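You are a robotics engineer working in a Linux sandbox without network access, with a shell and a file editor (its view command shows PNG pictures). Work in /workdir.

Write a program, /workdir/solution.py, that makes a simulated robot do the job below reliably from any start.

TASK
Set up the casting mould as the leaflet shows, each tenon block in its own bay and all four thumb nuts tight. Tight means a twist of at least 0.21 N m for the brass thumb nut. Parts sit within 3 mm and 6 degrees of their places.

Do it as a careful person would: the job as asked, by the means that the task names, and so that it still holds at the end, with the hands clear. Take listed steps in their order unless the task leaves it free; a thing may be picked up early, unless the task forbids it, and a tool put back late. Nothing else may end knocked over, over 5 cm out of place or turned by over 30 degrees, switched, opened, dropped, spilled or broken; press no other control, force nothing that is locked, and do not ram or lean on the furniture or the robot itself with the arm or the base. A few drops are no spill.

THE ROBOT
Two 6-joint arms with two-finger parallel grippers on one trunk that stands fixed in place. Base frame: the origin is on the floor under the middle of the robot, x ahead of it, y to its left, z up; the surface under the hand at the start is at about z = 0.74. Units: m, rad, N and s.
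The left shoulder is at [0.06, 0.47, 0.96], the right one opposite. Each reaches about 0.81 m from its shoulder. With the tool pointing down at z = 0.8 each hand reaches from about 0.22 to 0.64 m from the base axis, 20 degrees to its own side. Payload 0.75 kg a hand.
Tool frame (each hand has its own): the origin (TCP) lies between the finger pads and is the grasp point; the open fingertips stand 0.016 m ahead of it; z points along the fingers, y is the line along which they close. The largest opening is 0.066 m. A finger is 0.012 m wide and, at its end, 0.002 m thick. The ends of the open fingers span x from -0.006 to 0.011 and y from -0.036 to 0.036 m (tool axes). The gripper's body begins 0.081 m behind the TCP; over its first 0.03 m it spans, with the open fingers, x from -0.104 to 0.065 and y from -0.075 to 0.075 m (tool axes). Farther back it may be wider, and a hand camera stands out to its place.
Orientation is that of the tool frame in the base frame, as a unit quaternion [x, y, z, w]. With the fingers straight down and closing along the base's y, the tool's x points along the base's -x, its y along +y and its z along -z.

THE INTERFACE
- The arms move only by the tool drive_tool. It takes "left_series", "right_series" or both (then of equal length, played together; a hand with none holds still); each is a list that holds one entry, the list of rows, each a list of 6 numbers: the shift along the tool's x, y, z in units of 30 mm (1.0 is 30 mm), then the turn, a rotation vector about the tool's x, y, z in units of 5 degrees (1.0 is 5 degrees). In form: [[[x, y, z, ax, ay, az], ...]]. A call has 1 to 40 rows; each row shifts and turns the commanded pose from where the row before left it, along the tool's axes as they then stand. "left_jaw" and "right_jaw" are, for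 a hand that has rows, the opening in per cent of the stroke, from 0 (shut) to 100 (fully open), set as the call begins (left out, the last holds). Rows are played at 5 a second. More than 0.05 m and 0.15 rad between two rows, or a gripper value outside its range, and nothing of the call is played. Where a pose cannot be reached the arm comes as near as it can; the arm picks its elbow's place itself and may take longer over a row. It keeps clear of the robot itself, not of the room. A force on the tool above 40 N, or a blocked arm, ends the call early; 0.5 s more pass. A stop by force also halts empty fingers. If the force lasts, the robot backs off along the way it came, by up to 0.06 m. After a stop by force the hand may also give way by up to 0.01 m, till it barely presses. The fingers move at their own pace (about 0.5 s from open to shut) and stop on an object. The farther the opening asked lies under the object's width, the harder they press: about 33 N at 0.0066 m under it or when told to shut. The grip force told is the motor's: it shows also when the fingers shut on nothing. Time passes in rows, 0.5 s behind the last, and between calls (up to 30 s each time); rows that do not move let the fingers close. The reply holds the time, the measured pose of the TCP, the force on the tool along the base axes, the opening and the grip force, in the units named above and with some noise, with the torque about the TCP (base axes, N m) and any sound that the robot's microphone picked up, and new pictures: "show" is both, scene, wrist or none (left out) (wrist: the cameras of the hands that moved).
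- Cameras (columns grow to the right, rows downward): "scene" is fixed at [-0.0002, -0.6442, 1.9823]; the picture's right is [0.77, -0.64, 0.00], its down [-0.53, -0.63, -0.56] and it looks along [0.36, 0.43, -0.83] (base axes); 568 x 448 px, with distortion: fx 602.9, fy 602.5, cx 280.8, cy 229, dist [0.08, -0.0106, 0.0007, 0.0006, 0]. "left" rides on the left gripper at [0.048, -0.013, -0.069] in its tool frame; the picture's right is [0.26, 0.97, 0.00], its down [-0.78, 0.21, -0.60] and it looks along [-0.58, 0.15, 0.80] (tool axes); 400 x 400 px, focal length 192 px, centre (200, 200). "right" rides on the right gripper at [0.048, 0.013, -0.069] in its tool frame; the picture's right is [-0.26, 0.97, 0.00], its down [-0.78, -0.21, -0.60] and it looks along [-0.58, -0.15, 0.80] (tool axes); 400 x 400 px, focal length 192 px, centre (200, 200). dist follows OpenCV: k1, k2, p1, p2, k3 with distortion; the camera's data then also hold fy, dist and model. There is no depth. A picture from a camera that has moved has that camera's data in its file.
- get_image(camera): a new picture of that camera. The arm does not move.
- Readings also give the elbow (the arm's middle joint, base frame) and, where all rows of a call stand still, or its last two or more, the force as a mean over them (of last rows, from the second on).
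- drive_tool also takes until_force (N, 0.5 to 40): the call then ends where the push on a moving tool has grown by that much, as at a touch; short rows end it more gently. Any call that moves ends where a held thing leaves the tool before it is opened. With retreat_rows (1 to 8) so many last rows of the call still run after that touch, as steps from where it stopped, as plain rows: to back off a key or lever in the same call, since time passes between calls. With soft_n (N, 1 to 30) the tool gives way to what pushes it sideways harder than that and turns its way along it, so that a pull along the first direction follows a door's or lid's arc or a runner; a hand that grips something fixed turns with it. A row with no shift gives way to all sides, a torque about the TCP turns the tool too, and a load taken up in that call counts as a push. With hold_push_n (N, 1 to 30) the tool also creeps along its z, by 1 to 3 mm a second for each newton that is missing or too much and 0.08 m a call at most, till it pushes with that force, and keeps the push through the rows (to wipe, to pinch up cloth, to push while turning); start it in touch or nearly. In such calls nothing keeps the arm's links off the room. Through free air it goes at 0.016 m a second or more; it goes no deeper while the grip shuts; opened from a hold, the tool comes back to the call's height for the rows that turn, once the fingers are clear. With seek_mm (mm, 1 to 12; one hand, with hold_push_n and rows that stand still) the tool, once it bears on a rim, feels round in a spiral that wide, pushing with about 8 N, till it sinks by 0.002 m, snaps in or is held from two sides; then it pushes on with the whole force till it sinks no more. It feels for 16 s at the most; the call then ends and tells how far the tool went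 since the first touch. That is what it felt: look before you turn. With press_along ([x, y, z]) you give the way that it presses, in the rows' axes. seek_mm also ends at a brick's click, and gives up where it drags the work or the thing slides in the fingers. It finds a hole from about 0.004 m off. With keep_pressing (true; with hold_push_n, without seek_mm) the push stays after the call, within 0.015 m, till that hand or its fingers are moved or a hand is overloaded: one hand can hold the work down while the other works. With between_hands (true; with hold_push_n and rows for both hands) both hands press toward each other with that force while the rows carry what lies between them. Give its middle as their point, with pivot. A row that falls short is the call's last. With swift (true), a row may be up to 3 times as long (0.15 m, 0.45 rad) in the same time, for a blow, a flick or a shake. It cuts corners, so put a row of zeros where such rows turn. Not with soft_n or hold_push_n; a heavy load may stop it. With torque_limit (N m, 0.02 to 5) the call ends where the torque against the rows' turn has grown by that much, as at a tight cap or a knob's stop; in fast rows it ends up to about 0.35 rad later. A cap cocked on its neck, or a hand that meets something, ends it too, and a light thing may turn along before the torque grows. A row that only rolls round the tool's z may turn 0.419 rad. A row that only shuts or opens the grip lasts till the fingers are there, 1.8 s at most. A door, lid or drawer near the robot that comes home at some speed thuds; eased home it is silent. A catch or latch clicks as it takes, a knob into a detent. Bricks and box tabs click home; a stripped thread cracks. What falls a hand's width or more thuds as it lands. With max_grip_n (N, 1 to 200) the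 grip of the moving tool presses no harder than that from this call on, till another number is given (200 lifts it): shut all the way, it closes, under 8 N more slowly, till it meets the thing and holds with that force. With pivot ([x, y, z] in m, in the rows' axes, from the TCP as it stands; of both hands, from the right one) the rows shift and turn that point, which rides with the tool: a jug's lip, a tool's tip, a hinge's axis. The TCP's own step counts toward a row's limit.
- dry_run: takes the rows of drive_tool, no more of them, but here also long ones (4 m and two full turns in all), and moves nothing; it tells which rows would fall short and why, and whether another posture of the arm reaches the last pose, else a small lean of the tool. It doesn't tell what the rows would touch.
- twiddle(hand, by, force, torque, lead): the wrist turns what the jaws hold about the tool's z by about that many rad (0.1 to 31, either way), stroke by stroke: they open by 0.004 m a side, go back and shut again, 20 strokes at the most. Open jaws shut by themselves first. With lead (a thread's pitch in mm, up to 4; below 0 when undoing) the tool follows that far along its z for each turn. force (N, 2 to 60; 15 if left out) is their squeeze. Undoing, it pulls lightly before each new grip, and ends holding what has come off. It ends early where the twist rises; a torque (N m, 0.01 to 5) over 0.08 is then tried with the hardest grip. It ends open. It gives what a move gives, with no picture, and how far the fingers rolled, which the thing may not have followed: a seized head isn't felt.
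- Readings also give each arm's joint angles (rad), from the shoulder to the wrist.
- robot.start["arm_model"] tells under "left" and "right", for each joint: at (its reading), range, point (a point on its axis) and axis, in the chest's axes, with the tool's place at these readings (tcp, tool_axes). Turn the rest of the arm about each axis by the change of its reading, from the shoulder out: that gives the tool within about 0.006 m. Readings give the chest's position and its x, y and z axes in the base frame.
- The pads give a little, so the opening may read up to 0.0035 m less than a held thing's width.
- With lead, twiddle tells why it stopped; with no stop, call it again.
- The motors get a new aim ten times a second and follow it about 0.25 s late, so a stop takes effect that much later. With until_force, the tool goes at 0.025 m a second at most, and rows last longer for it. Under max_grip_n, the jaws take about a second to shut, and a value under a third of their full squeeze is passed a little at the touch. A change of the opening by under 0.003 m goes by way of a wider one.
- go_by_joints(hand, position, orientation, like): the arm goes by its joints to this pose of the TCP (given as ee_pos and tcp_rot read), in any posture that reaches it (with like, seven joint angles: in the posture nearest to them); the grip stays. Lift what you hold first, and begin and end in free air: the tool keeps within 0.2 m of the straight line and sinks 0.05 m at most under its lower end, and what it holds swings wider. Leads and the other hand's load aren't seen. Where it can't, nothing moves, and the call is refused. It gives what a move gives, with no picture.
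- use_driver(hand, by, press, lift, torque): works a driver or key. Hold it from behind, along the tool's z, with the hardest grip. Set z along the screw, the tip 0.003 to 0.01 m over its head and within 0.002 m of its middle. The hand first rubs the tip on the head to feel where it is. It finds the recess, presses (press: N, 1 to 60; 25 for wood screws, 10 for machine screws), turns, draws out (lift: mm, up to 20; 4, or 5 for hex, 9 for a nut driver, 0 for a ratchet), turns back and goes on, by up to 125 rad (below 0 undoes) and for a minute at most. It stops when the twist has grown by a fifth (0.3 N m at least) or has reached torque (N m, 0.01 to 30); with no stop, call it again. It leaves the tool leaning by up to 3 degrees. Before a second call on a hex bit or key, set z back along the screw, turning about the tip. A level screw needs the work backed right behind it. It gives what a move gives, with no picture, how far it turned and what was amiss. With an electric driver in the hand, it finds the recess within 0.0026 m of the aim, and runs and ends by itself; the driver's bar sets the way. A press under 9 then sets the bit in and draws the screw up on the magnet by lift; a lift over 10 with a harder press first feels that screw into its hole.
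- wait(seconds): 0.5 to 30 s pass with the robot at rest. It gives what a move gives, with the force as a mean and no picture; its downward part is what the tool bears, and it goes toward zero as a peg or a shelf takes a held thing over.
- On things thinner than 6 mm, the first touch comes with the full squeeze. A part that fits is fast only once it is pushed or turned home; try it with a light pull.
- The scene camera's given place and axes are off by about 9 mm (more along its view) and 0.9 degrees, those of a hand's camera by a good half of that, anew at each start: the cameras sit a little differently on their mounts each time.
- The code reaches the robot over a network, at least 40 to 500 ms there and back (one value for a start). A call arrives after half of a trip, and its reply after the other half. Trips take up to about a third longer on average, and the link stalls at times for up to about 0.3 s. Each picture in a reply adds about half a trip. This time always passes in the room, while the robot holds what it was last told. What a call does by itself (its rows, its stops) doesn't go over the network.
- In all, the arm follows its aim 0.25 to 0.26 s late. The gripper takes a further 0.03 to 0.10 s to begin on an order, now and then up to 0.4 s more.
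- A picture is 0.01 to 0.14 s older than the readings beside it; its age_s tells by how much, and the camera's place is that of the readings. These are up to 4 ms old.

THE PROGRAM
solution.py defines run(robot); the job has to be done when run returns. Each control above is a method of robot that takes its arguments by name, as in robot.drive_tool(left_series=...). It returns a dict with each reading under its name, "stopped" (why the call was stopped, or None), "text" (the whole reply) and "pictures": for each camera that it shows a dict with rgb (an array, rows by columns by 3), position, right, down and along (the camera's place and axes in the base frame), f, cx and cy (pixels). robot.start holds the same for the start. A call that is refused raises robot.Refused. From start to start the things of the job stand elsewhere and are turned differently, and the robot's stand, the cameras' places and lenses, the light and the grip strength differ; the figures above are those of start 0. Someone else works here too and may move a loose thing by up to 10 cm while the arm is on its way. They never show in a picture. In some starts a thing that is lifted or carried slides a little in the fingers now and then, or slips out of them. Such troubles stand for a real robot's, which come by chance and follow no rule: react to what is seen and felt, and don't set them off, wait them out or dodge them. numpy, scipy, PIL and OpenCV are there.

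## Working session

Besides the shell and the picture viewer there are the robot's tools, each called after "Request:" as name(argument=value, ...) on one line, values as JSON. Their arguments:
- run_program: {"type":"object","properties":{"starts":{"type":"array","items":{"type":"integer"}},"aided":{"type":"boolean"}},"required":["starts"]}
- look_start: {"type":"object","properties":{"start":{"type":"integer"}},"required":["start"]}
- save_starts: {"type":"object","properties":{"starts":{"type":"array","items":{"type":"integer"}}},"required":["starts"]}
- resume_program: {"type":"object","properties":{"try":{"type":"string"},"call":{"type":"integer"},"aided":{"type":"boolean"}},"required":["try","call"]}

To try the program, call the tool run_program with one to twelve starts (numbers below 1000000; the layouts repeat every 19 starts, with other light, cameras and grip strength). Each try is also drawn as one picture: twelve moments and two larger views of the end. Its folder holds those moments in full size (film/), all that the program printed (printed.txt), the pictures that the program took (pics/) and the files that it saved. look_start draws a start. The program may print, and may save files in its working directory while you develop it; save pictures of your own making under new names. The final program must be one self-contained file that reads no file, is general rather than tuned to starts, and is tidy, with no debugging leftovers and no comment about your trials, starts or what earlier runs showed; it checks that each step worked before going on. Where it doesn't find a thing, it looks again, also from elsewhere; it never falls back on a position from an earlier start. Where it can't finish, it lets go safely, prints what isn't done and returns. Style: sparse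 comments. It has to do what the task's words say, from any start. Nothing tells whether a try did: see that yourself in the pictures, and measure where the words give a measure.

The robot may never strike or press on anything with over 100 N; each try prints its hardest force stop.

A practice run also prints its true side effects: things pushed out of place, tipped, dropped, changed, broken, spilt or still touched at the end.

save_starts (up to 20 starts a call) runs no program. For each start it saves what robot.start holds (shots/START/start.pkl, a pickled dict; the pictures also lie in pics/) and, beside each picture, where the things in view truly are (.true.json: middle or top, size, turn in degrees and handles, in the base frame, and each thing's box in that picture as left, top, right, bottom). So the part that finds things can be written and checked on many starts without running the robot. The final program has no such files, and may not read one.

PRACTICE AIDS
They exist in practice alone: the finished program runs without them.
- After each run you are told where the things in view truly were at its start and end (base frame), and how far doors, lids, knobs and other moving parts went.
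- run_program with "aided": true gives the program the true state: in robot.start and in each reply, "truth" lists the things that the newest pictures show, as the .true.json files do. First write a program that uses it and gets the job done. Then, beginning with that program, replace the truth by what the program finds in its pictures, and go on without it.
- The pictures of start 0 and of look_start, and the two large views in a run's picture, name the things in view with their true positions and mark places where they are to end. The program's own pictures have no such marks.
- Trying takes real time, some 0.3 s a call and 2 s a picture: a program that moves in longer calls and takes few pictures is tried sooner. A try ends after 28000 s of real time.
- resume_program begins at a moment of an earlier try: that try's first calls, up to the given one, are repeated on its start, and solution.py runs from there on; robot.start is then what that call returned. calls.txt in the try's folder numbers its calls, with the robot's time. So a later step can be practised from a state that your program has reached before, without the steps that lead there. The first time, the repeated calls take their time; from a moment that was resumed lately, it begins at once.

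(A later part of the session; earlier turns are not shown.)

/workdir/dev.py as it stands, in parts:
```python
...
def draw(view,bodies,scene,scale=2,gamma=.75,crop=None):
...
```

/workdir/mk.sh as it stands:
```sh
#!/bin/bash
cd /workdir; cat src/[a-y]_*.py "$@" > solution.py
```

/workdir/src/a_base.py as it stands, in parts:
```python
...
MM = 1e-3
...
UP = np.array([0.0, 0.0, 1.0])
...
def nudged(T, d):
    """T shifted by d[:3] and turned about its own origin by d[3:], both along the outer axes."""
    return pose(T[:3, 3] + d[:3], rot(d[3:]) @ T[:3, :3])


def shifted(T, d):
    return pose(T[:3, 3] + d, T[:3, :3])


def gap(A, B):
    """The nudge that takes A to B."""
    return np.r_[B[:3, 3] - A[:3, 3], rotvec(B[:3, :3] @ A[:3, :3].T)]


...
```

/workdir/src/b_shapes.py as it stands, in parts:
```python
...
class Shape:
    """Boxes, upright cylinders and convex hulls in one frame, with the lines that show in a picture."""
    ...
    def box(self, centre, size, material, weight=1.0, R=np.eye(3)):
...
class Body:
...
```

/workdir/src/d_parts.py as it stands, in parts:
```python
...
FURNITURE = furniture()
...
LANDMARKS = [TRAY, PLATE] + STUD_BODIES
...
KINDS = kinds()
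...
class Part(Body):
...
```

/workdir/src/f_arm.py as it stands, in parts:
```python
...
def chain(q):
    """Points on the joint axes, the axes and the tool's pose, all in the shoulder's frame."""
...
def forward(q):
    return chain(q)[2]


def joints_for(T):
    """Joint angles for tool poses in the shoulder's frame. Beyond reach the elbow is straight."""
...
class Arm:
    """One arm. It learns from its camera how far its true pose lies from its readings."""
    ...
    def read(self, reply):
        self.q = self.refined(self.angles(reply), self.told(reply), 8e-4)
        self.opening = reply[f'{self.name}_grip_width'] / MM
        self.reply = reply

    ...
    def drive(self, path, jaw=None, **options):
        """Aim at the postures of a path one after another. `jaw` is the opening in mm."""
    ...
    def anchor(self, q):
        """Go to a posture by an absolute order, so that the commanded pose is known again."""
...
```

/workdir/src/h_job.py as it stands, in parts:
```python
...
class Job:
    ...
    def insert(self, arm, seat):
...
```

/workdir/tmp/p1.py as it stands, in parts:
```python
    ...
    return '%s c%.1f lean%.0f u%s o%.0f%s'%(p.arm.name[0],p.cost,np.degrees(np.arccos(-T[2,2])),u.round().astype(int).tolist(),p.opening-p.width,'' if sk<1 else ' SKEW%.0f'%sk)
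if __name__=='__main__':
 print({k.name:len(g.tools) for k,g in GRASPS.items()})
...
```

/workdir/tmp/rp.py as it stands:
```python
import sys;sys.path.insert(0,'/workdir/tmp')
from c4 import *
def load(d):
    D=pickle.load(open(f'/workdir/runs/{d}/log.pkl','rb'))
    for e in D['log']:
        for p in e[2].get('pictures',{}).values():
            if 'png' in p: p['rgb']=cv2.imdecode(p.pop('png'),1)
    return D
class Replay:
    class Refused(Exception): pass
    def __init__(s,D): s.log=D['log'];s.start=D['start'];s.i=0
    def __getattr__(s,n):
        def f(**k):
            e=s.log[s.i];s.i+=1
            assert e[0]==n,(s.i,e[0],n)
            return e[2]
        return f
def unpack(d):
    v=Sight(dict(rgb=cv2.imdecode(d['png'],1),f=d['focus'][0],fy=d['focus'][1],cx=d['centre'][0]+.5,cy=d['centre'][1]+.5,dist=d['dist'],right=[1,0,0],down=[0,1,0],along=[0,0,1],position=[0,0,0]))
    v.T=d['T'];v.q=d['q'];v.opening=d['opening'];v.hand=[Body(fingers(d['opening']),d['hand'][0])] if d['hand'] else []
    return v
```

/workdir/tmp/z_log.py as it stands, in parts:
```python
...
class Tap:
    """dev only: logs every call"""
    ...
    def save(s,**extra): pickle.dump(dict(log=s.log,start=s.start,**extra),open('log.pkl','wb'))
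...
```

View /workdir/runs/012_start3/film.png

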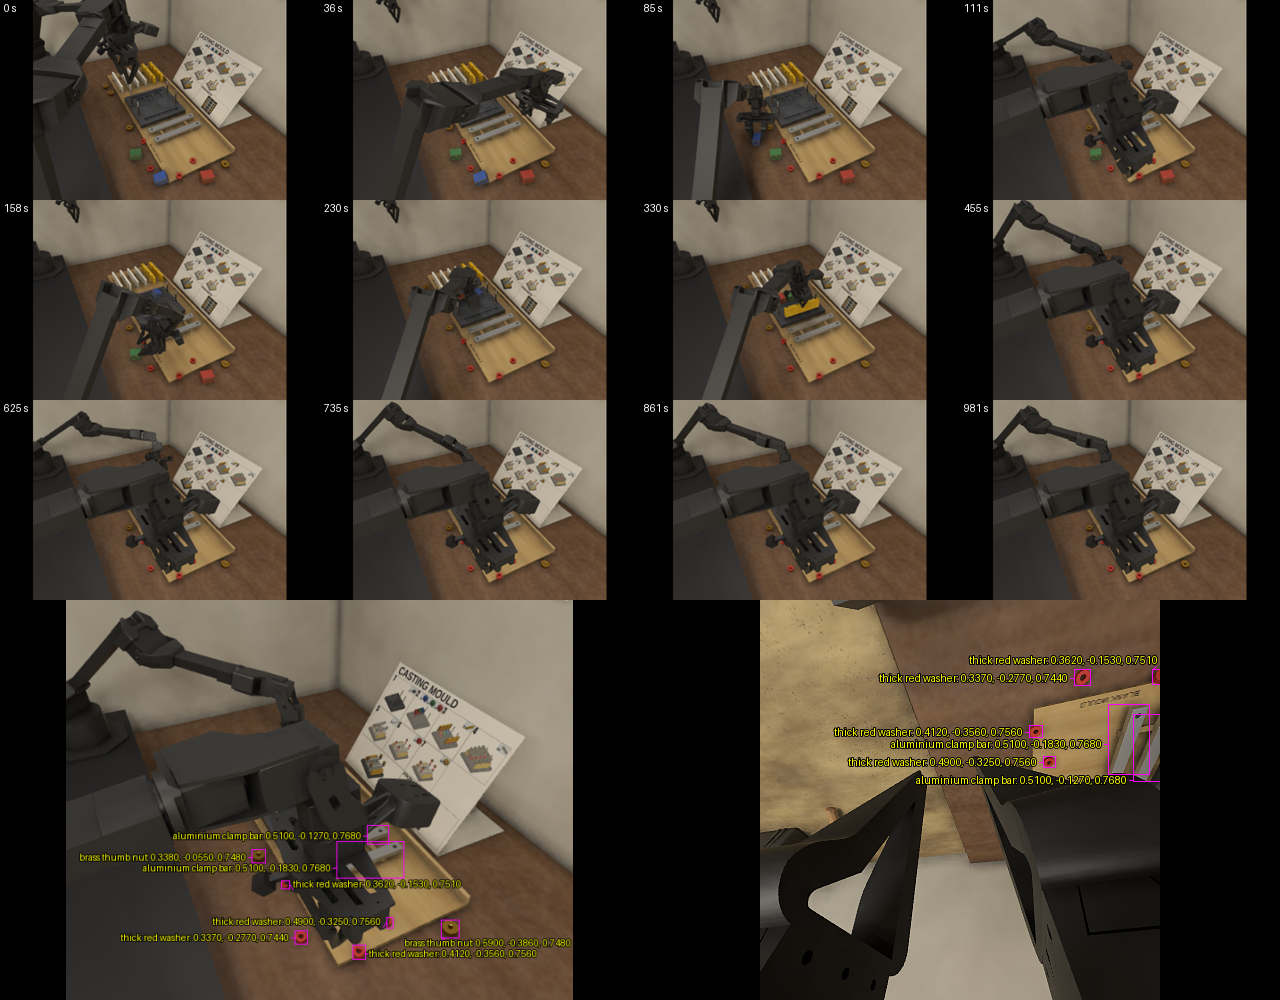

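```bash
cd /workdir && cat > tmp/t3.py <<'E'
def run(robot):
    R=Tap(robot);G['R']=R;arm=Arm(R,'left');R.arms=[arm];out=[]
    q0=np.array([-0.75,0.45,1.14,0.1,1.1,-0.77])
    arm.anchor(q0);T0=forward(q0)
    def go(Ts): arm.drive([joints_for(T) for T in Ts]);return gap(T0,forward(arm.q)),arm.q-arm.aim
    rng=np.random.default_rng(1)
    P={'ease':[12,12,8.4,4.8,1.8,0],'s3':[12,12,9,6,3,0],'s6':[12,12,6,0],'s12':[12,12,0],'s20':[20,20,0],'s8':[24,24,16,8,0]}
    for name,p in P.items():
        for k in range(8):
            pre=nudged(T0,np.r_[rng.normal(0,4e-3,3),rng.normal(0,.01,3)])
            out.append((name,*go([pre,pre]+[shifted(T0,h*MM*UP) for h in p])))
    for axis in (0,1,2,5,3):
        go([shifted(T0,h*MM*UP) for h in (12,12,0)])
        d=np.zeros(6);d[axis]=(.0004 if axis<3 else .002)*(-1 if axis==2 else 1)
        for k in list(range(1,16))+list(range(14,-1,-1)): out.append(('step%d'%axis,*go([nudged(T0,k*d)])))
    pickle.dump(out,open('out.pkl','wb'));R.save()
E
./mk.sh tmp/z_log.py tmp/t3.py
```

```text
(no output)
```

Request:
run_program(starts=[3])

```text
start 3: the program ran to its end; ended at 220 s after 204 calls; force stops 0; side effects: none; picture: runs/013_start3/film.png
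truly, at the start (base frame, m): red tenon block middle [0.497, -0.4, 0.756], turned 165.0 degrees; green tenon block middle [0.31, -0.202, 0.756], turned -18.0 degrees; blue tenon block middle [0.349, -0.338, 0.762], turned 165.0 degrees; yellow end wall middle [0.581, 0.277, 0.775], turned -90.0 degrees; yellow end wall middle [0.628, 0.277, 0.775], turned -90.0 degrees; white bay wall middle [0.397, 0.277, 0.773], turned -90.0 degrees; white bay wall middle [0.442, 0.277, 0.773], turned -90.0 degrees; white bay wall middle [0.487, 0.277, 0.773], turned -90.0 degrees; white bay wall middle [0.532, 0.277, 0.773], turned -90.0 degrees; aluminium clamp bar middle [0.51, -0.127, 0.768], turned -90.0 degrees; aluminium clamp bar middle [0.51, -0.183, 0.768], turned -90.0 degrees; thick red washer middle [0.363, -0.153, 0.751], turned 21.0 degrees; thick red washer middle [0.412, -0.356, 0.756], turned -108.0 degrees; thick red washer middle [0.49, -0.325, 0.756], turned -70.0 degrees; thick red washer middle [0.337, -0.277, 0.744], turned -117.0 degrees; brass thumb nut middle [0.338, -0.055, 0.748], turned 172.0 degrees
truly, at the end (base frame, m): red tenon block middle [0.497, -0.4, 0.756], turned 165.0 degrees; green tenon block middle [0.31, -0.202, 0.756], turned -18.0 degrees; blue tenon block middle [0.349, -0.338, 0.762], turned 165.0 degrees; yellow end wall middle [0.581, 0.277, 0.775], turned -90.0 degrees; yellow end wall middle [0.628, 0.277, 0.775], turned -90.0 degrees; white bay wall middle [0.397, 0.277, 0.773], turned -90.0 degrees; white bay wall middle [0.442, 0.277, 0.773], turned -90.0 degrees; white bay wall middle [0.487, 0.277, 0.773], turned -90.0 degrees; white bay wall middle [0.532, 0.277, 0.773], turned -90.0 degrees; aluminium clamp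 bar middle [0.51, -0.127, 0.768], turned -90.0 degrees; aluminium clamp bar middle [0.51, -0.183, 0.768], turned -90.0 degrees; thick red washer middle [0.363, -0.153, 0.751], turned 21.0 degrees; thick red washer middle [0.412, -0.356, 0.756], turned -108.0 degrees; thick red washer middle [0.49, -0.325, 0.756], turned -70.0 degrees; thick red washer middle [0.337, -0.277, 0.744], turned -117.0 degrees; brass thumb nut middle [0.338, -0.055, 0.748], turned 172.0 degrees
```

```bash
cd /workdir && python3 - <<'E'
import pickle,numpy as np
np.set_printoptions(suppress=True,linewidth=200,precision=2)
o=pickle.load(open('runs/013_start3/out.pkl','rb'))
for n in dict.fromkeys(r[0] for r in o):
    g=np.array([r[1] for r in o if r[0]==n])*1e3;e=np.array([r[2] for r in o if r[0]==n])*1e3
    if not n.startswith('step'): print(n,'mean',g.mean(0),'sd',g.std(0),'\n    q-aim',e.mean(0),e.std(0))
    else:
        a=int(n[4]);print(n,g[:,a].round(1).tolist())
        if a==5:print(g[:,:3].T)
E
```

```text
ease mean [ -0.39  -0.63 -16.65  22.6   27.11  -2.61] sd [0.49 0.89 2.66 2.66 3.48 2.69] 
    q-aim [-0.32 27.91  0.16 -3.41  6.91  3.43] [2.35 3.51 4.51 3.33 3.56 2.43]
s3 mean [  0.97  -0.03 -13.92  17.98  23.83  -0.51] sd [0.72 0.84 2.27 3.44 3.   2.4 ] 
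    q-aim [ 2.53 25.93 -4.28 -4.92  7.71  4.36] [1.95 3.24 3.8  2.43 3.36 1.54]
s6 mean [  0.75  -0.45 -14.01  19.32  23.45  -1.15] sd [0.94 0.89 3.62 4.51 4.06 2.27] 
    q-aim [ 1.25 26.9  -5.68 -3.43  8.83  3.72] [2.17 6.43 3.78 3.38 2.94 2.99]
s12 mean [  0.15  -0.53 -13.93  19.95  22.3   -3.41] sd [0.43 0.75 2.61 3.97 3.29 2.22] 
    q-aim [ 0.22 24.86 -2.43 -2.69  7.09  4.89] [0.85 4.14 4.56 2.14 2.98 2.67]
s20 mean [ -0.66  -0.9  -17.33  23.21  27.09  -6.05] sd [0.66 0.39 2.46 3.48 4.04 3.2 ] 
    q-aim [-0.69 28.04  2.13 -4.31  4.92  6.63] [1.47 2.78 4.04 3.02 3.52 2.91]
s8 mean [  1.35  -1.32 -12.74  18.23  21.96  -3.63] sd [0.95 0.77 2.74 4.04 3.67 3.95] 
    q-aim [  1.13  29.38 -13.47  -4.5   12.06   6.73] [2.16 5.3  4.87 2.76 2.96 3.89]
step0 [3.0, 3.0, 3.1, 3.1, 3.1, 3.1, 3.1, 3.2, 3.3, 4.1, 4.5, 4.7, 5.2, 5.7, 6.5, 6.6, 6.7, 6.7, 6.6, 6.5, 6.5, 6.1, 6.0, 5.8, 5.7, 5.8, 5.1, 4.7, 4.2, 4.2]
step1 [-0.4, -0.4, -0.3, 0.5, 0.4, 0.8, 0.8, 0.9, 0.9, 1.0, 1.4, 1.6, 2.2, 2.7, 3.1, 3.1, 3.5, 3.5, 3.6, 3.6, 3.6, 3.5, 3.5, 3.3, 3.1, 2.8, 2.8, 1.7, 1.7, 0.8]
step2 [-11.9, -12.0, -12.1, -12.2, -12.4, -12.5, -15.0, -15.0, -15.4, -15.6, -16.1, -16.2, -16.4, -16.6, -17.3, -17.4, -17.5, -17.6, -17.6, -17.6, -17.5, -17.5, -17.6, -17.5, -17.4, -16.7, -16.5, -16.4, -16.2, -16.0]
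step5 [-2.4, -1.5, 4.5, 4.4, 5.4, 5.4, 15.0, 15.5, 15.4, 15.4, 23.6, 24.6, 24.1, 24.1, 25.1, 25.0, 25.0, 25.0, 25.0, 24.9, 23.8, 21.6, 21.6, 20.5, 15.1, 13.2, 4.4, 4.3, 4.4, 4.4]
[[  1.73   1.73   1.9    1.77   1.77   1.7    2.8    2.49   2.48   2.48   2.66   2.6    2.39   2.38   2.41   2.33   2.28   2.29   2.29   2.27   2.17   2.     2.     1.98   1.48   1.62   0.14   0.12
    0.21   0.21]
 [ -0.36  -0.29  -0.44  -0.41  -0.34  -0.27   0.73   0.48   0.4    0.4    0.47   0.48   0.16   0.17   0.18   0.17   0.21   0.21   0.21   0.1    0.07  -0.18  -0.17  -0.2   -0.73  -0.99  -1.91  -2.
   -1.9   -1.9 ]
 [-12.04 -12.07 -12.08 -12.2  -12.32 -12.32 -12.1  -12.19 -12.1  -12.1  -12.08 -12.17 -12.19 -12.08 -12.19 -12.28 -12.3  -12.39 -12.39 -12.58 -12.67 -12.57 -12.48 -12.48 -12.51 -12.72 -12.97 -12.88
  -12.79 -12.79]]
step3 [16.4, 17.4, 17.5, 20.1, 20.1, 20.1, 20.1, 30.9, 30.2, 30.1, 30.1, 30.0, 35.3, 38.7, 39.6, 39.6, 39.1, 39.0, 38.8, 38.8, 38.8, 34.7, 37.0, 28.2, 29.3, 29.3, 28.8, 28.9, 20.0, 20.0]
```

```bash
cd /workdir && export OPENBLAS_NUM_THREADS=1 && cat > tmp/q2.py <<'E'
import sys;sys.path.insert(0,'/workdir/tmp')
from rp import *
D=load('013_start3')
R=Replay(D);A=Arm(R,'left')
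o=pickle.load(open('/workdir/runs/013_start3/out.pkl','rb'))
rng=np.random.default_rng(1)
np.set_printoptions(precision=1)
X=[]
for i,((n,k,c,tag,st),r) in enumerate(zip(D['log'][1:],o)):
    A.read(c)
    P,ax,T=chain(A.q);J=np.hstack([np.cross(ax,T[:3,3]-P),ax])
    tau=J@np.r_[c['left_wrist_force'],c['left_torque']]
    pre=np.r_[rng.normal(0,4e-3,3),rng.normal(0,.01,3)]
    if i<48 or r[0]=='step2':print(r[0],'pre',pre*1e3 if i<48 else '','z%.1f'%(r[1][2]*1e3),'e',r[2]*1e3,'tau',tau.round(2).tolist())
print(D['log'][5][2]['text'])
E
python3 tmp/q2.py
```

```text
ease pre [  1.4   3.3   1.3 -13.    9.1   4.5] z-19.2 e [ 2.  30.6  3.1 -6.   4.7  2.7] tau [-0.16, -0.84, -4.39, 0.0, -3.13, -0.03]
ease pre [-2.1  2.3  1.5  2.9  0.3  5.5] z-17.4 e [ 1.7 25.6  6.  -6.6  3.8  3.6] tau [0.1, -1.02, -4.23, 0.04, -2.88, -0.05]
ease pre [-2.9 -0.7 -1.9  6.   0.4 -2.9] z-13.6 e [-3.4 24.6 -4.1  3.3 13.5 -0.7] tau [-0.59, -1.62, -4.31, 0.01, -2.73, 0.01]
ease pre [-3.1 -1.   0.  -2.8 12.9 10.1] z-14.4 e [-0.5 24.1 -0.3 -5.8  7.7  7.4] tau [-0.87, -1.16, -3.5, -0.09, -2.24, -0.01]
ease pre [-10.8  -7.6  -0.7  -4.2   2.1   2.2] z-13.4 e [ 1.8 23.6 -2.2 -4.1  8.3  1.7] tau [0.09, -1.45, -3.7, 0.2, -2.29, 0.03]
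ease pre [ 8.5 -4.4 -1.5 20.4  6.5  6.6] z-20.6 e [ 2.  32.6  4.  -6.2  3.6  6.2] tau [-0.17, -0.52, -4.75, 0.08, -3.55, -0.01]
ease pre [ -2.1  -6.6   0.7   1.1 -12.3  -6.8] z-19.4 e [-2.4 31.4  3.1 -1.1  3.   1.9] tau [-0.08, -0.44, -4.67, 0.16, -3.52, 0.0]
ease pre [-0.3 -3.8 -0.4  1.   0.4 -5.1] z-15.3 e [-3.7 30.8 -8.4 -0.9 10.7  4.6] tau [0.24, -1.39, -3.87, 0.3, -2.47, 0.03]
s3 pre [ 2.4  3.6  1.3 -8.2  7.3 -5. ] z-16.8 e [ 5.5 30.2 -2.9 -8.7  5.5  4.9] tau [-0.08, -0.54, -3.65, -0.03, -2.64, -0.03]
s3 pre [  3.5  -4.3   3.7  -0.2 -12.5  -3.1] z-14.3 e [-0.4 29.1 -8.2 -3.1  8.4  1.6] tau [-0.67, -1.26, -3.83, 0.0, -2.48, 0.05]
s3 pre [  0.2   1.1  -3.9 -11.1   2.   -4.7] z-17.8 e [ 2.8 28.7  3.1 -3.7  1.7  4.8] tau [-0.21, -1.54, -4.4, -0.02, -2.85, -0.05]
s3 pre [ 0.9  3.  -6.6  2.5 12.2 -3. ] z-14.4 e [ 2.9 28.5 -8.4 -4.4 14.5  5.5] tau [-0.07, -1.7, -4.16, 0.1, -2.59, -0.01]
s3 pre [ -3.2   3.    1.    9.   -3.5 -14.8] z-13.0 e [ 1.5 22.7 -1.6 -0.6  7.   5.1] tau [-0.36, -1.82, -3.86, 0.08, -2.28, 0.01]
s3 pre [ -0.4  -1.8   3.1   1.9 -16.3 -12. ] z-12.2 e [-0.2 22.6 -4.3 -7.3  9.   6.8] tau [-0.53, -1.86, -3.64, 0.04, -2.08, 0.06]
s3 pre [ 3.5  2.7 -2.6 -0.   4.5  4.7] z-10.6 e [ 3.9 22.9 -8.7 -7.   8.2  3.3] tau [0.39, -1.67, -2.74, 0.18, -1.37, 0.0]
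s3 pre [  3.5   1.   -0.4  -2.6  10.6 -22.5] z-12.4 e [ 4.1 22.6 -3.3 -4.7  7.4  2.8] tau [-0.05, -1.49, -3.16, -0.02, -1.82, -0.05]
s6 pre [-0.6  0.1 -5.7  3.3 -6.5  8.6] z-12.9 e [-0.9 22.5 -1.6  1.6  8.  -2.8] tau [0.31, -1.7, -3.8, 0.27, -2.27, 0.03]
s6 pre [ -0.5   2.7   4.9   3.8  -8.8 -15.1] z-9.4 e [ -0.5  21.6 -10.8  -9.1  12.2   7.1] tau [-0.03, -1.12, -2.49, 0.0, -1.43, -0.0]
s6 pre [ 7.  -0.4 -2.8  1.4 -1.9  8.5] z-15.5 e [  3.7  32.2 -10.5  -3.   12.3   5.6] tau [0.05, -1.19, -4.27, 0.23, -2.88, 0.02]
s6 pre [  0.1   0.1  -2.9   4.7 -10.3   6.7] z-18.6 e [ 1.3 31.8  0.5 -0.6  2.8  1.7] tau [-1.02, -0.77, -4.06, -0.05, -2.9, 0.09]
s6 pre [  6.1  -6.1  -9.9   6.2  25.5 -10. ] z-20.3 e [ 3.3 39.2 -7.9 -6.2  8.8  6. ] tau [-0.23, -0.65, -4.92, -0.0, -3.69, -0.05]
s6 pre [-5.   2.4 -3.4 -5.1 -3.5  5.3] z-11.3 e [ 3.2 21.1 -3.7 -3.1  6.7  5.4] tau [-0.31, -1.69, -2.83, 0.02, -1.46, -0.01]
s6 pre [-1.6  1.1 -0.7 -8.4 -3.2 -9.5] z-10.6 e [ 2.5 20.1 -5.  -6.5 10.7  4.5] tau [-0.43, -2.12, -2.97, -0.1, -1.4, -0.02]
s6 pre [ 0.  -4.5 -4.4 14.6 -0.5 -0.5] z-13.5 e [-2.6 26.7 -6.5 -0.5  9.2  2.3] tau [-0.65, -1.38, -3.7, -0.04, -2.37, 0.01]
s12 pre [  2.   -1.7  -0.9   4.3   2.8 -11.6] z-12.7 e [-0.7 26.9 -9.3 -4.   9.8  3.6] tau [-0.35, -1.09, -3.09, -0.11, -1.96, -0.04]
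s12 pre [ 3.3 -2.4 -4.2 -9.  -3.9 16.3] z-17.4 e [-0.5 26.   6.1 -2.   1.9  0.9] tau [-0.35, -1.03, -3.88, 0.11, -2.62, 0.03]
s12 pre [-4.7  0.6 -8.6 -0.   9.  -2.4] z-13.9 e [-0.2 25.5 -3.2 -3.6  5.9  6.2] tau [-0.29, -0.86, -3.21, 0.0, -2.14, 0.01]
s12 pre [-2.5  0.9  2.8  6.6 19.7  2.1] z-15.0 e [-0.5 25.9 -1.1 -6.   6.2  6.3] tau [-0.04, -1.25, -3.67, 0.03, -2.36, -0.04]
s12 pre [-2.4 -0.5 -0.3  1.1 -0.3  1.7] z-12.8 e [ 1.3 25.3 -6.4 -4.   9.   8.1] tau [-0.71, -1.22, -3.23, -0.13, -2.01, 0.0]
s12 pre [ -6.7   3.3  -2.3 -11.7   6.4  13.2] z-8.2 e [ 1.6 14.3 -1.3 -1.5  6.7  1.5] tau [0.16, -2.44, -2.45, 0.04, -0.85, -0.02]
s12 pre [  2.    0.6  -3.7  28.7   8.8 -11.4] z-15.4 e [ 0.9 28.9 -5.8 -2.  12.2  8.6] tau [-0.44, -1.38, -3.99, 0.15, -2.59, 0.04]
s12 pre [-3.1  0.3 -6.2  1.7 -4.6 12.3] z-16.0 e [-0.  26.1  1.6  1.6  5.   4. ] tau [-0.23, -1.33, -4.02, 0.16, -2.63, 0.05]
s20 pre [  3.8 -10.8   0.2 -16.2  11.1   1.7] z-20.1 e [-0.4 32.8  1.5 -4.5  8.4  3.4] tau [0.0, -0.63, -4.61, 0.03, -3.44, -0.05]
s20 pre [  2.2  -4.3   7.3  20.2 -10.6   3.7] z-21.5 e [-0.6 32.2  7.4 -5.6  2.1  6.8] tau [-0.44, -0.69, -4.78, 0.1, -3.55, 0.05]
s20 pre [-2.7 -0.1 -5.1 18.7 -9.7 -3. ] z-19.5 e [-2.6 28.5  8.2 -1.6  0.4  8.4] tau [-0.14, -0.82, -4.26, 0.14, -3.03, 0.05]
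s20 pre [  2.   -2.6  -1.   -5.6  -1.3 -11.7] z-15.4 e [  1.6  27.5  -3.2 -11.4   8.5  12. ] tau [-0.28, -0.91, -3.46, 0.0, -2.37, -0.02]
s20 pre [-1.8 -0.8 -1.3  0.6 -2.9  7.5] z-14.7 e [ 1.1 26.5 -3.3 -2.4  8.6  3. ] tau [-0.55, -0.85, -3.58, -0.02, -2.43, 0.01]
s20 pre [ -1.3  -0.5  -2.7  -5.3 -12.6   5.2] z-15.4 e [-1.4 26.1 -0.3 -1.4  6.7  3.8] tau [-0.49, -0.92, -4.18, 0.03, -2.96, 0.04]
s20 pre [ -4.6  -3.    1.4   4.   -4.  -20.2] z-16.4 e [-2.9 25.5  3.4 -3.4  5.2  8.8] tau [-0.4, -0.99, -3.95, -0.13, -2.72, -0.05]
s20 pre [  1.7   1.   -5.6   7.7  -7.  -11.3] z-15.7 e [-0.3 25.1  3.3 -4.1 -0.6  6.9] tau [-0.27, -0.96, -3.15, 0.07, -2.06, 0.04]
s8 pre [  0.4  -0.7   0.8 -16.1  18.1  -6. ] z-12.3 e [ 4.1 25.6 -9.  -6.4 11.9  3.3] tau [0.3, -1.62, -2.99, 0.11, -1.63, -0.02]
s8 pre [-6.2  2.5 -1.4  3.2 -3.4 -0.6] z-9.1 e [ -2.9  22.6 -13.    1.6  14.2   1.2] tau [-0.62, -2.13, -2.84, -0.13, -1.32, 0.0]
s8 pre [ 1.  -3.   2.7 -4.7 -8.7  0.8] z-8.7 e [  0.6  23.1 -14.3  -7.3  10.   10.4] tau [-0.02, -2.33, -2.58, 0.09, -1.01, 0.01]
s8 pre [  1.8  -0.9  -3.5   6.2 -17.6 -10.3] z-12.5 e [-0.  25.3 -7.  -6.2  7.   6.7] tau [-0.22, -1.88, -3.37, 0.09, -1.85, 0.02]
s8 pre [ 0.2 -5.4  0.1 -0.5  9.  -9.1] z-16.4 e [ -0.   34.9 -11.8  -2.6  10.9   6.1] tau [-0.06, -0.97, -3.92, -0.01, -2.71, -0.05]
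s8 pre [-2.5  1.3 -9.8 31.  -7.  -7.3] z-14.8 e [  0.7  34.1 -15.8  -5.4  14.7  13.8] tau [-0.39, -0.48, -3.36, 0.08, -2.43, 0.04]
s8 pre [ 3.4 -0.2 -7.1  6.3  8.6 -4.5] z-16.2 e [  3.2  35.  -12.5  -3.5  10.7   3.4] tau [0.24, -1.09, -3.7, 0.07, -2.44, -0.07]
s8 pre [-1.1  1.9 -3.6  4.4  2.  -6.7] z-11.9 e [  3.4  34.3 -24.3  -6.4  17.1   8.9] tau [-0.02, -1.6, -3.08, -0.01, -1.74, -0.05]
step2 pre  z-11.9 e [  4.5  26.2 -11.5  -6.1   9.9   6.1] tau [0.36, 2.26, 3.22, -0.11, 1.54, -0.03]
step2 pre  z-12.0 e [  4.5  26.5 -13.   -6.2  10.9   6.2] tau [1.04, 1.58, 2.9, 0.1, 1.66, -0.04]
step2 pre  z-12.1 e [  4.4  26.5 -14.1  -6.3  12.3   6.3] tau [-0.06, -2.02, -3.3, 0.05, -1.74, -0.02]
step2 pre  z-12.2 e [  4.3  26.5 -15.2  -6.2  13.4   7.4] tau [-0.03, -1.2, -2.89, 0.07, -1.74, 0.01]
step2 pre  z-12.4 e [  4.4  26.4 -15.1  -6.5  11.1   6.4] tau [0.27, -1.03, -1.92, 0.08, -0.95, -0.03]
step2 pre  z-12.5 e [  4.4  26.5 -16.   -6.3  12.2   7.6] tau [-0.3, -0.99, -1.81, -0.11, -0.92, -0.01]
step2 pre  z-15.0 e [  4.2  26.9 -10.9  -6.3  10.3   7.5] tau [0.03, -1.04, -1.78, 0.01, -0.85, -0.0]
step2 pre  z-15.0 e [  3.7  27.  -11.8  -6.5   9.9   5.7] tau [0.01, -1.82, -2.75, -0.0, -1.35, -0.04]
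step2 pre  z-15.4 e [  3.5  26.2 -10.3  -6.3   8.1   5.6] tau [0.39, -2.32, -3.07, 0.16, -1.39, -0.03]
step2 pre  z-15.6 e [  3.6  26.3 -11.4  -6.3   9.3   5.8] tau [0.2, -2.03, -3.3, 0.09, -1.71, -0.01]
step2 pre  z-16.1 e [  3.5  26.6 -11.2  -6.4   8.4   5.8] tau [-0.31, -1.68, -2.38, -0.11, -1.08, -0.03]
step2 pre  z-16.2 e [  3.2  26.5 -12.2  -6.3   9.6   6.9] tau [-0.31, -1.64, -2.75, -0.08, -1.42, -0.01]
step2 pre  z-16.4 e [  3.4  26.7 -13.1  -7.1   9.6   7.1] tau [0.01, -2.29, -3.21, 0.02, -1.54, -0.05]
step2 pre  z-16.6 e [  3.2  26.4 -13.4  -6.4  10.7   7.1] tau [0.29, -1.79, -2.82, 0.11, -1.38, -0.03]
step2 pre  z-17.3 e [  3.4  26.5 -12.6  -6.5   9.9   7.2] tau [0.0, -1.74, -2.76, 0.06, -1.36, -0.01]
step2 pre  z-17.4 e [  3.3  26.6 -11.1  -6.4   8.6   7. ] tau [-0.04, -1.89, -3.01, 0.0, -1.51, -0.04]
step2 pre  z-17.5 e [ 3.4 26.4 -9.  -6.3  6.4  6.9] tau [0.09, -1.95, -2.72, 0.07, -1.24, 0.01]
step2 pre  z-17.6 e [ 3.3 26.6 -7.7 -5.9  5.   5.7] tau [-0.05, -1.45, -2.58, 0.03, -1.32, -0.0]
step2 pre  z-17.6 e [ 3.2 26.5 -6.3 -5.8  3.8  5.5] tau [0.12, -1.75, -2.61, 0.09, -1.24, -0.05]
step2 pre  z-17.6 e [ 3.2 26.8 -5.7 -5.8  3.5  5.4] tau [0.2, -0.59, -1.34, 0.01, -0.75, -0.03]
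step2 pre  z-17.5 e [ 3.  26.9 -4.6 -5.7  2.2  5.2] tau [0.3, -0.38, -0.07, 0.03, 0.03, 0.01]
step2 pre  z-17.5 e [ 2.8 26.9 -3.4 -4.7  0.9  4.6] tau [-0.12, -0.18, 0.08, -0.13, 0.12, -0.02]
step2 pre  z-17.6 e [ 2.8 27.  -2.3 -4.6  1.9  4.6] tau [0.17, 0.42, 0.74, -0.08, 0.26, -0.06]
step2 pre  z-17.5 e [ 2.8 26.9 -1.1 -4.5  0.7  4.5] tau [0.22, 1.2, 1.3, -0.05, 0.42, -0.01]
step2 pre  z-17.4 e [ 2.7 26.4  0.1 -4.4  2.8  4.4] tau [0.1, 0.3, 0.63, -0.07, 0.23, -0.03]
step2 pre  z-16.7 e [ 2.8 26.7 -1.9 -4.6  5.4  3.4] tau [0.02, 1.17, 1.66, -0.07, 0.69, -0.01]
step2 pre  z-16.5 e [ 2.9 26.6 -0.9 -4.5  4.2  3.3] tau [0.18, 1.02, 1.34, -0.01, 0.48, -0.0]
step2 pre  z-16.4 e [ 2.9 26.6 -0.3 -4.5  4.4  3.2] tau [0.43, 1.07, 1.85, 0.01, 0.87, -0.03]
step2 pre  z-16.2 e [ 2.9 26.7  0.5 -4.4  3.   3. ] tau [0.71, 2.03, 3.4, 0.04, 1.81, -0.02]
step2 pre  z-16.0 e [ 2.5 26.5  1.7 -4.4  1.4  2.7] tau [-0.11, 1.83, 2.02, -0.09, 0.82, 0.01]
time: 12.6
left_ee_pos: [0.4907, 0.0938, 1.006]
left_tcp_rot: [0.002, 0.977, -0.11, 0.184]
left_wrist_force: [9.7, -8.3, 4.2]
left_torque: [0.27, 0.25, 0.01]
left_grip_width: 0.0658
left_grip_force: 0.1
left_joint angles: [0.747, 0.475, 0.0, 1.138, -0.096, 1.108, 0.768]
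left_elbow: [0.196, 0.3394, 1.1995]
right_ee_pos: [0.3128, -0.164, 1.0991]
right_tcp_rot: [-0.002, 1.0, -0.003, -0.004]
right_wrist_force: [-0.9, -0.7, -0.1]
right_torque: [-0.04, -0.08, -0.03]
right_grip_width: 0.0662
right_grip_force: 0.0
right_joint angles: [0.88, 0.148, 0.0, 1.251, 0.003, 1.754, 0.874]
right_elbow: [0.1269, -0.3899, 1.2486]
left joints allow a turn about the tool's z of: [3.84, -2.269]
chest position: [0.0001, -0.0002, 0.96]
chest axes: [[1.0, 0.0, 0.0], [0.0, 1.0, 0.0], [0.0, 0.0, 1.0]]
```

```bash
cd /workdir && cat > tmp/t3.py <<'E'
def run(robot):
    R=Tap(robot);G['R']=R;arm=Arm(R,'left');R.arms=[arm];out=[]
    q0=np.array([-0.746,0.74,1.14,0.1,1.08,-0.777])
    arm.anchor(q0-[0,.2,0,0,0,0]);T0=forward(q0)
    def go(qs): arm.drive(qs);return gap(T0,forward(arm.q)),arm.q-arm.aim
    rng=np.random.default_rng(1)
    lead=np.array([-.015,-.05,-.035,.015,.05,.015]);K=np.array([0,0,0,0,0,1.])
    e=[1,1,.7,.4,.15,0]
    P={'ease':(e,[0]*6),'dith':(e,[0,.02,-.02,.02,-.02,0]),'dith3':(e+[0,0,0],[0,0,0,0,0,.02,-.02,.025,0]),'kick':(e+[0],[.03]*6+[0]),'abrupt':([1,1,.5,0],[.06,.06,.03,0]),
       'decay':([1,-.8,.64,-.5,.4,-.3,.22,-.15,.1,-.05,0],[0]*9+[.03,0])}
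    for name,(p,d) in P.items():
        for k in range(9):
            pre=q0+lead+rng.normal(0,.01,6)
            out.append((name,*go([pre]+[q0+s*lead+K*r for s,r in zip(p,d)])))
    for axis in (0,1,2):
        go([q0+s*lead for s in (1,1,.5,0)])
        d=np.zeros(6);d[axis]=(.0004 if axis<3 else .002)*(-1 if axis==2 else 1)
        for k in list(range(1,16))+list(range(14,-1,-1)): 
            q=joints_for(nudged(T0,k*d));out.append(('step%d'%axis,*go([q+.025*K,q])))
    pickle.dump(out,open('out.pkl','wb'));R.save()
E
./mk.sh tmp/z_log.py tmp/t3.py; cat > tmp/q3.py <<'E'
import pickle,numpy as np,sys
np.set_printoptions(suppress=True,linewidth=200,precision=2)
o=pickle.load(open(f'runs/{sys.argv[1]}/out.pkl','rb'))
for n in dict.fromkeys(r[0] for r in o):
    g=np.array([r[1] for r in o if r[0]==n])*1e3;e=np.array([r[2] for r in o if r[0]==n])*1e3
    if not n.startswith('step'): print(n,'mean',g.mean(0),'sd',g.std(0),'\n    q-aim',e.mean(0),e.std(0))
    else:
        a=int(n[4]);print(n,g[:,a].round(1).tolist())
E
```

```text
(no output)
```

Request:
run_program(starts=[3])

```text
start 3: the program ran to its end; ended at 224 s after 148 calls; force stops 0; side effects: none; picture: runs/014_start3/film.png
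truly, at the start (base frame, m): red tenon block middle [0.497, -0.4, 0.756], turned 165.0 degrees; green tenon block middle [0.31, -0.202, 0.756], turned -18.0 degrees; blue tenon block middle [0.349, -0.338, 0.762], turned 165.0 degrees; yellow end wall middle [0.581, 0.277, 0.775], turned -90.0 degrees; yellow end wall middle [0.628, 0.277, 0.775], turned -90.0 degrees; white bay wall middle [0.397, 0.277, 0.773], turned -90.0 degrees; white bay wall middle [0.442, 0.277, 0.773], turned -90.0 degrees; white bay wall middle [0.487, 0.277, 0.773], turned -90.0 degrees; white bay wall middle [0.532, 0.277, 0.773], turned -90.0 degrees; aluminium clamp bar middle [0.51, -0.127, 0.768], turned -90.0 degrees; aluminium clamp bar middle [0.51, -0.183, 0.768], turned -90.0 degrees; thick red washer middle [0.363, -0.153, 0.751], turned 21.0 degrees; thick red washer middle [0.412, -0.356, 0.756], turned -108.0 degrees; thick red washer middle [0.49, -0.325, 0.756], turned -70.0 degrees; thick red washer middle [0.337, -0.277, 0.744], turned -117.0 degrees; brass thumb nut middle [0.338, -0.055, 0.748], turned 172.0 degrees
truly, at the end (base frame, m): red tenon block middle [0.497, -0.4, 0.756], turned 165.0 degrees; green tenon block middle [0.31, -0.202, 0.756], turned -18.0 degrees; blue tenon block middle [0.349, -0.338, 0.762], turned 165.0 degrees; yellow end wall middle [0.581, 0.277, 0.775], turned -90.0 degrees; yellow end wall middle [0.628, 0.277, 0.775], turned -90.0 degrees; white bay wall middle [0.397, 0.277, 0.773], turned -90.0 degrees; white bay wall middle [0.442, 0.277, 0.773], turned -90.0 degrees; white bay wall middle [0.487, 0.277, 0.773], turned -90.0 degrees; white bay wall middle [0.532, 0.277, 0.773], turned -90.0 degrees; aluminium clamp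 bar middle [0.51, -0.127, 0.768], turned -90.0 degrees; aluminium clamp bar middle [0.51, -0.183, 0.768], turned -90.0 degrees; thick red washer middle [0.363, -0.153, 0.751], turned 21.0 degrees; thick red washer middle [0.412, -0.356, 0.756], turned -108.0 degrees; thick red washer middle [0.49, -0.325, 0.756], turned -70.0 degrees; thick red washer middle [0.337, -0.277, 0.744], turned -117.0 degrees; brass thumb nut middle [0.338, -0.055, 0.748], turned 172.0 degrees
```

```bash
cd /workdir && python3 tmp/q3.py 014_start3
```

```text
ease mean [-2.53 -0.13 -4.15 10.05  8.61 -8.07] sd [0.72 0.76 0.62 2.62 2.12 1.55] 
    q-aim [-3.44  7.18 -0.38  0.45  5.91  5.15] [1.66 4.36 7.35 1.71 5.87 2.76]
dith mean [-2.3  -0.25 -3.96 10.27 12.49 -2.01] sd [0.88 0.38 0.75 1.21 1.83 2.04] 
    q-aim [-2.8  10.43 -7.6  -1.61 13.3   0.98] [1.39 2.08 5.21 1.38 3.96 2.88]
dith3 mean [ -2.75   0.24  -6.5   12.3   14.91 -12.21] sd [0.49 0.78 1.   1.89 1.31 4.01] 
    q-aim [-1.97 12.62 -3.19 -3.7   8.84 12.44] [1.18 1.63 3.75 1.5  3.11 4.02]
kick mean [ -2.79  -0.66  -4.88  12.67  12.71 -16.48] sd [0.62 0.47 0.71 1.06 1.32 1.37] 
    q-aim [-3.62 11.58 -6.68 -2.44 11.78 15.  ] [1.21 1.72 2.93 1.16 1.68 2.49]
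abrupt mean [ -2.51  -0.34  -3.78  12.95  11.81 -14.97] sd [0.75 0.95 0.66 2.25 2.04 2.59] 
    q-aim [-3.23  9.95 -7.38 -1.4  13.76 13.73] [1.68 3.74 7.19 2.51 4.69 3.54]
decay mean [ -3.27   1.92 -13.82  22.79  26.4  -12.7 ] sd [0.99 0.84 0.99 1.55 2.31 2.92] 
    q-aim [-0.3  27.32 -6.79 -4.32 13.08 15.24] [1.23 3.39 6.   1.04 3.2  2.67]
step0 [-1.7, -2.0, -2.1, -2.1, -1.6, -1.5, -0.2, 0.1, 1.9, 1.9, 1.8, 1.9, 1.8, 2.1, 2.3, 3.0, 2.9, 2.8, 1.8, 1.6, 1.9, 2.0, 1.3, 1.0, 1.0, 0.5, 0.2, 0.2, -0.8, -1.5]
step1 [1.5, 1.0, 1.2, 1.6, 1.9, 3.0, 3.2, 3.7, 4.2, 4.8, 5.1, 5.7, 5.6, 5.9, 6.4, 6.7, 6.8, 6.6, 7.3, 6.4, 6.3, 6.5, 6.2, 6.1, 5.8, 5.5, 5.1, 4.9, 4.7, 3.5]
step2 [-6.1, -6.7, -7.3, -8.9, -9.7, -9.8, -9.8, -9.8, -11.9, -11.5, -11.7, -12.0, -12.2, -12.9, -13.2, -13.2, -13.4, -13.6, -14.2, -14.5, -14.8, -14.9, -15.1, -15.0, -14.9, -14.9, -15.0, -14.9, -14.7, -13.1]
```

```bash
cd /workdir && export OPENBLAS_NUM_THREADS=1 && cat > tmp/lk.py <<'E'
import sys;sys.path.insert(0,'/workdir/tmp')
from rp import *
def looks(d): return pickle.load(open(f'/workdir/runs/{d}/log.pkl','rb'))['looks']
def restore(L):
    v=unpack(L['view']);LEAFLET.T=L['leaflet'];parts=[Part(KINDS[k],T) for k,T,s in L['parts']]
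    held=Part(KINDS[L['held'][0]],L['held'][1]) if L['held'] else None
    return v,parts,held
def pic(L,scale=1.6,over=True,crop=None):
    v,parts,held=restore(L);B=parts+([held] if held else [])
    return draw(v,(B+LANDMARKS) if over else [Body(Shape().box((0,0,-900),(1,1,1),'none'))],FURNITURE+B+v.hand,scale,crop=crop)
if __name__=='__main__':
    Ls=looks(sys.argv[1]);ims=[]
    for a in sys.argv[2:]:
        im=pic(Ls[int(a.rstrip('r'))],over=not a.endswith('r'));cv2.putText(im,a,(5,20),0,.7,(0,255,255),2);ims.append(im)
    while len(ims)%3 and len(ims)>3: ims.append(0*ims[0])
    cv2.imwrite('/workdir/tmp/o.png',np.vstack([np.hstack(ims[i:i+3]) for i in range(0,len(ims),3)]))
E
python3 tmp/lk.py 012_start3 69 70 71 72 73 84
```

```text
(no output)
```

View /workdir/tmp/o.png

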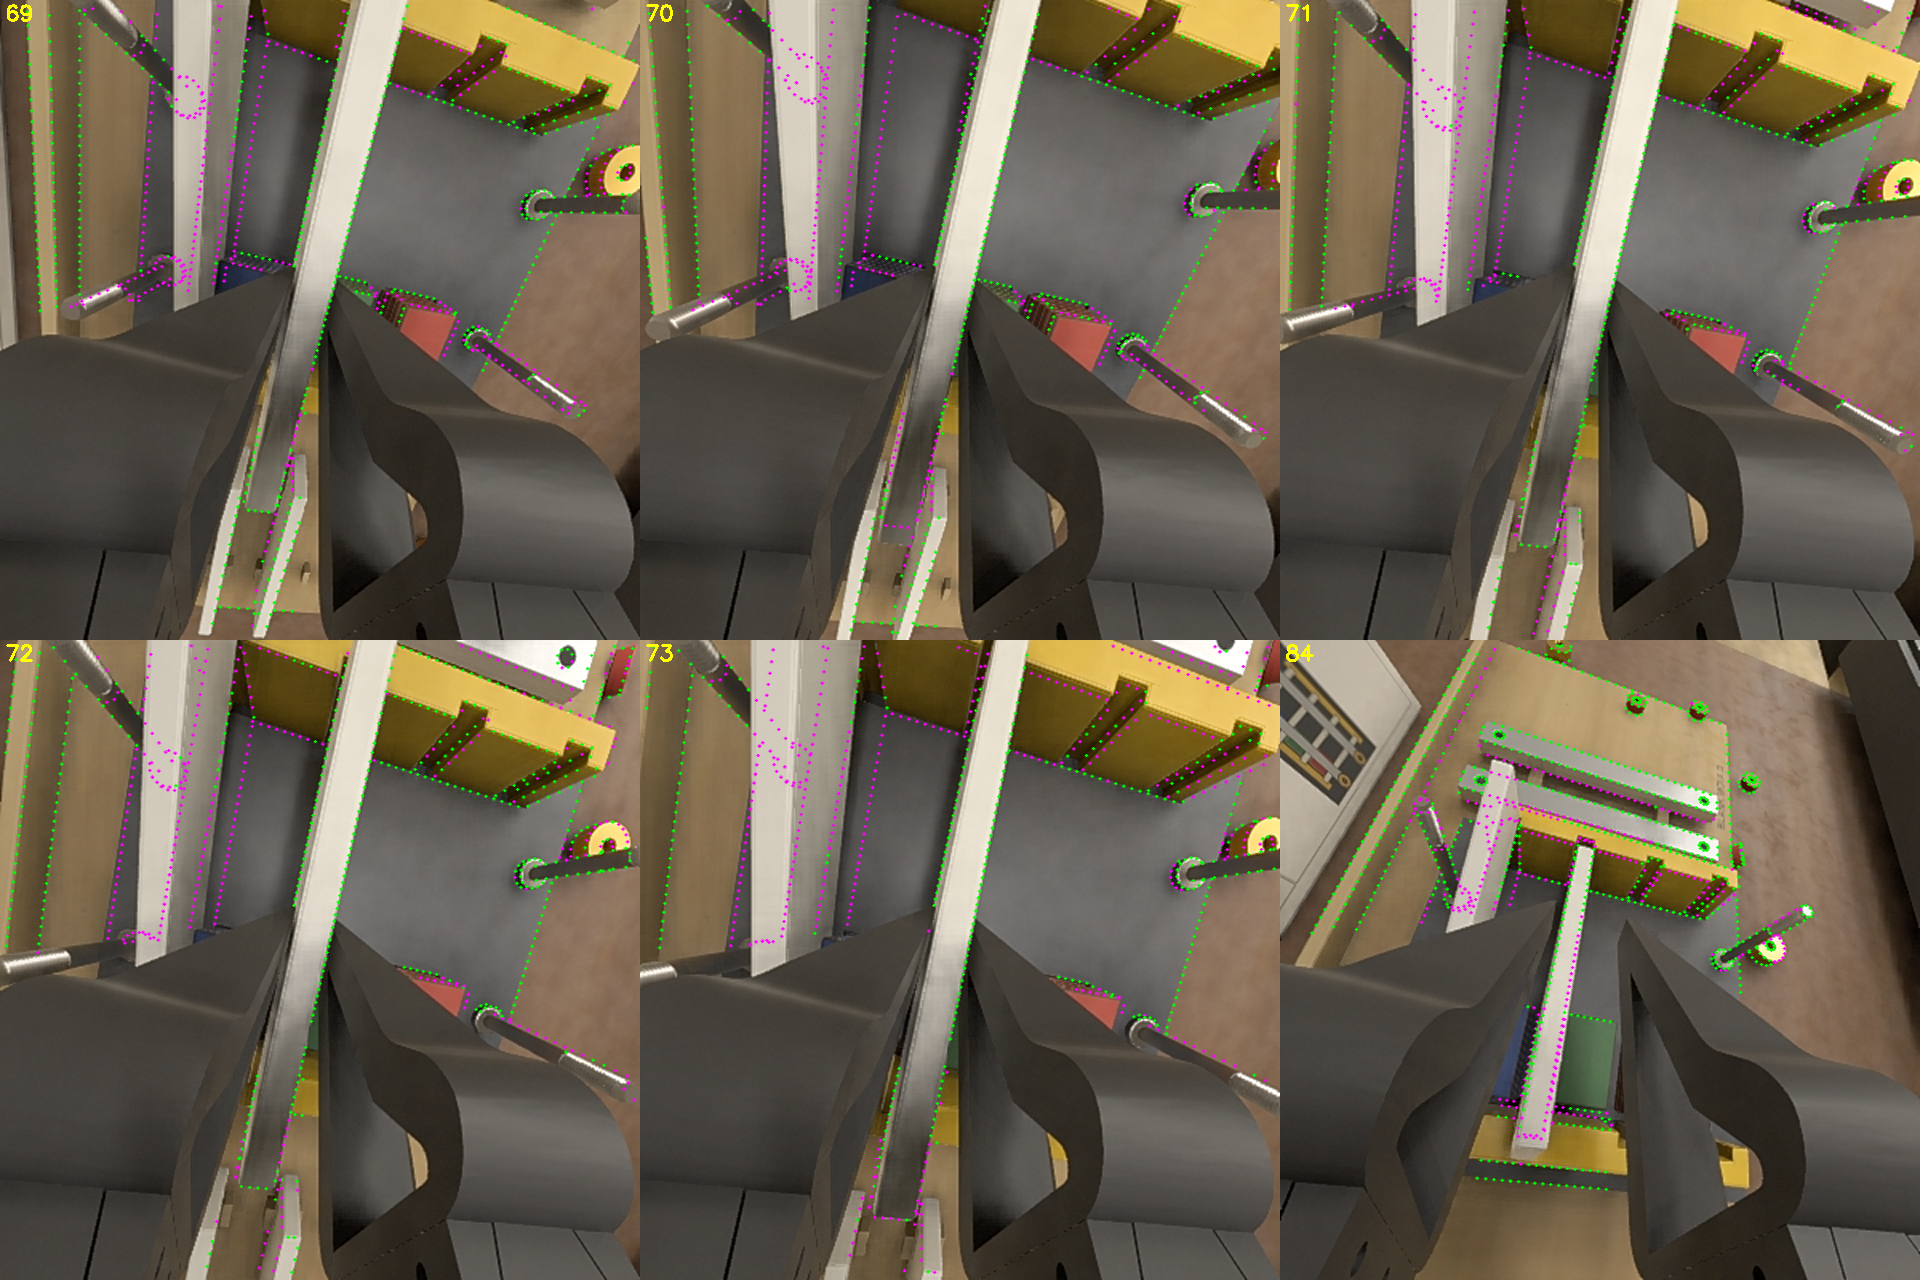

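```bash
cd /workdir && export OPENBLAS_NUM_THREADS=1 && python3 tmp/lk.py 012_start3 60 61 64 65 66 66r && python3 -c "
import cv2;i=cv2.imread('tmp/o.png');cv2.imwrite('tmp/o.png',cv2.resize(i,None,fx=.8,fy=.8,interpolation=cv2.INTER_AREA))"
```

```text
(no output)
```

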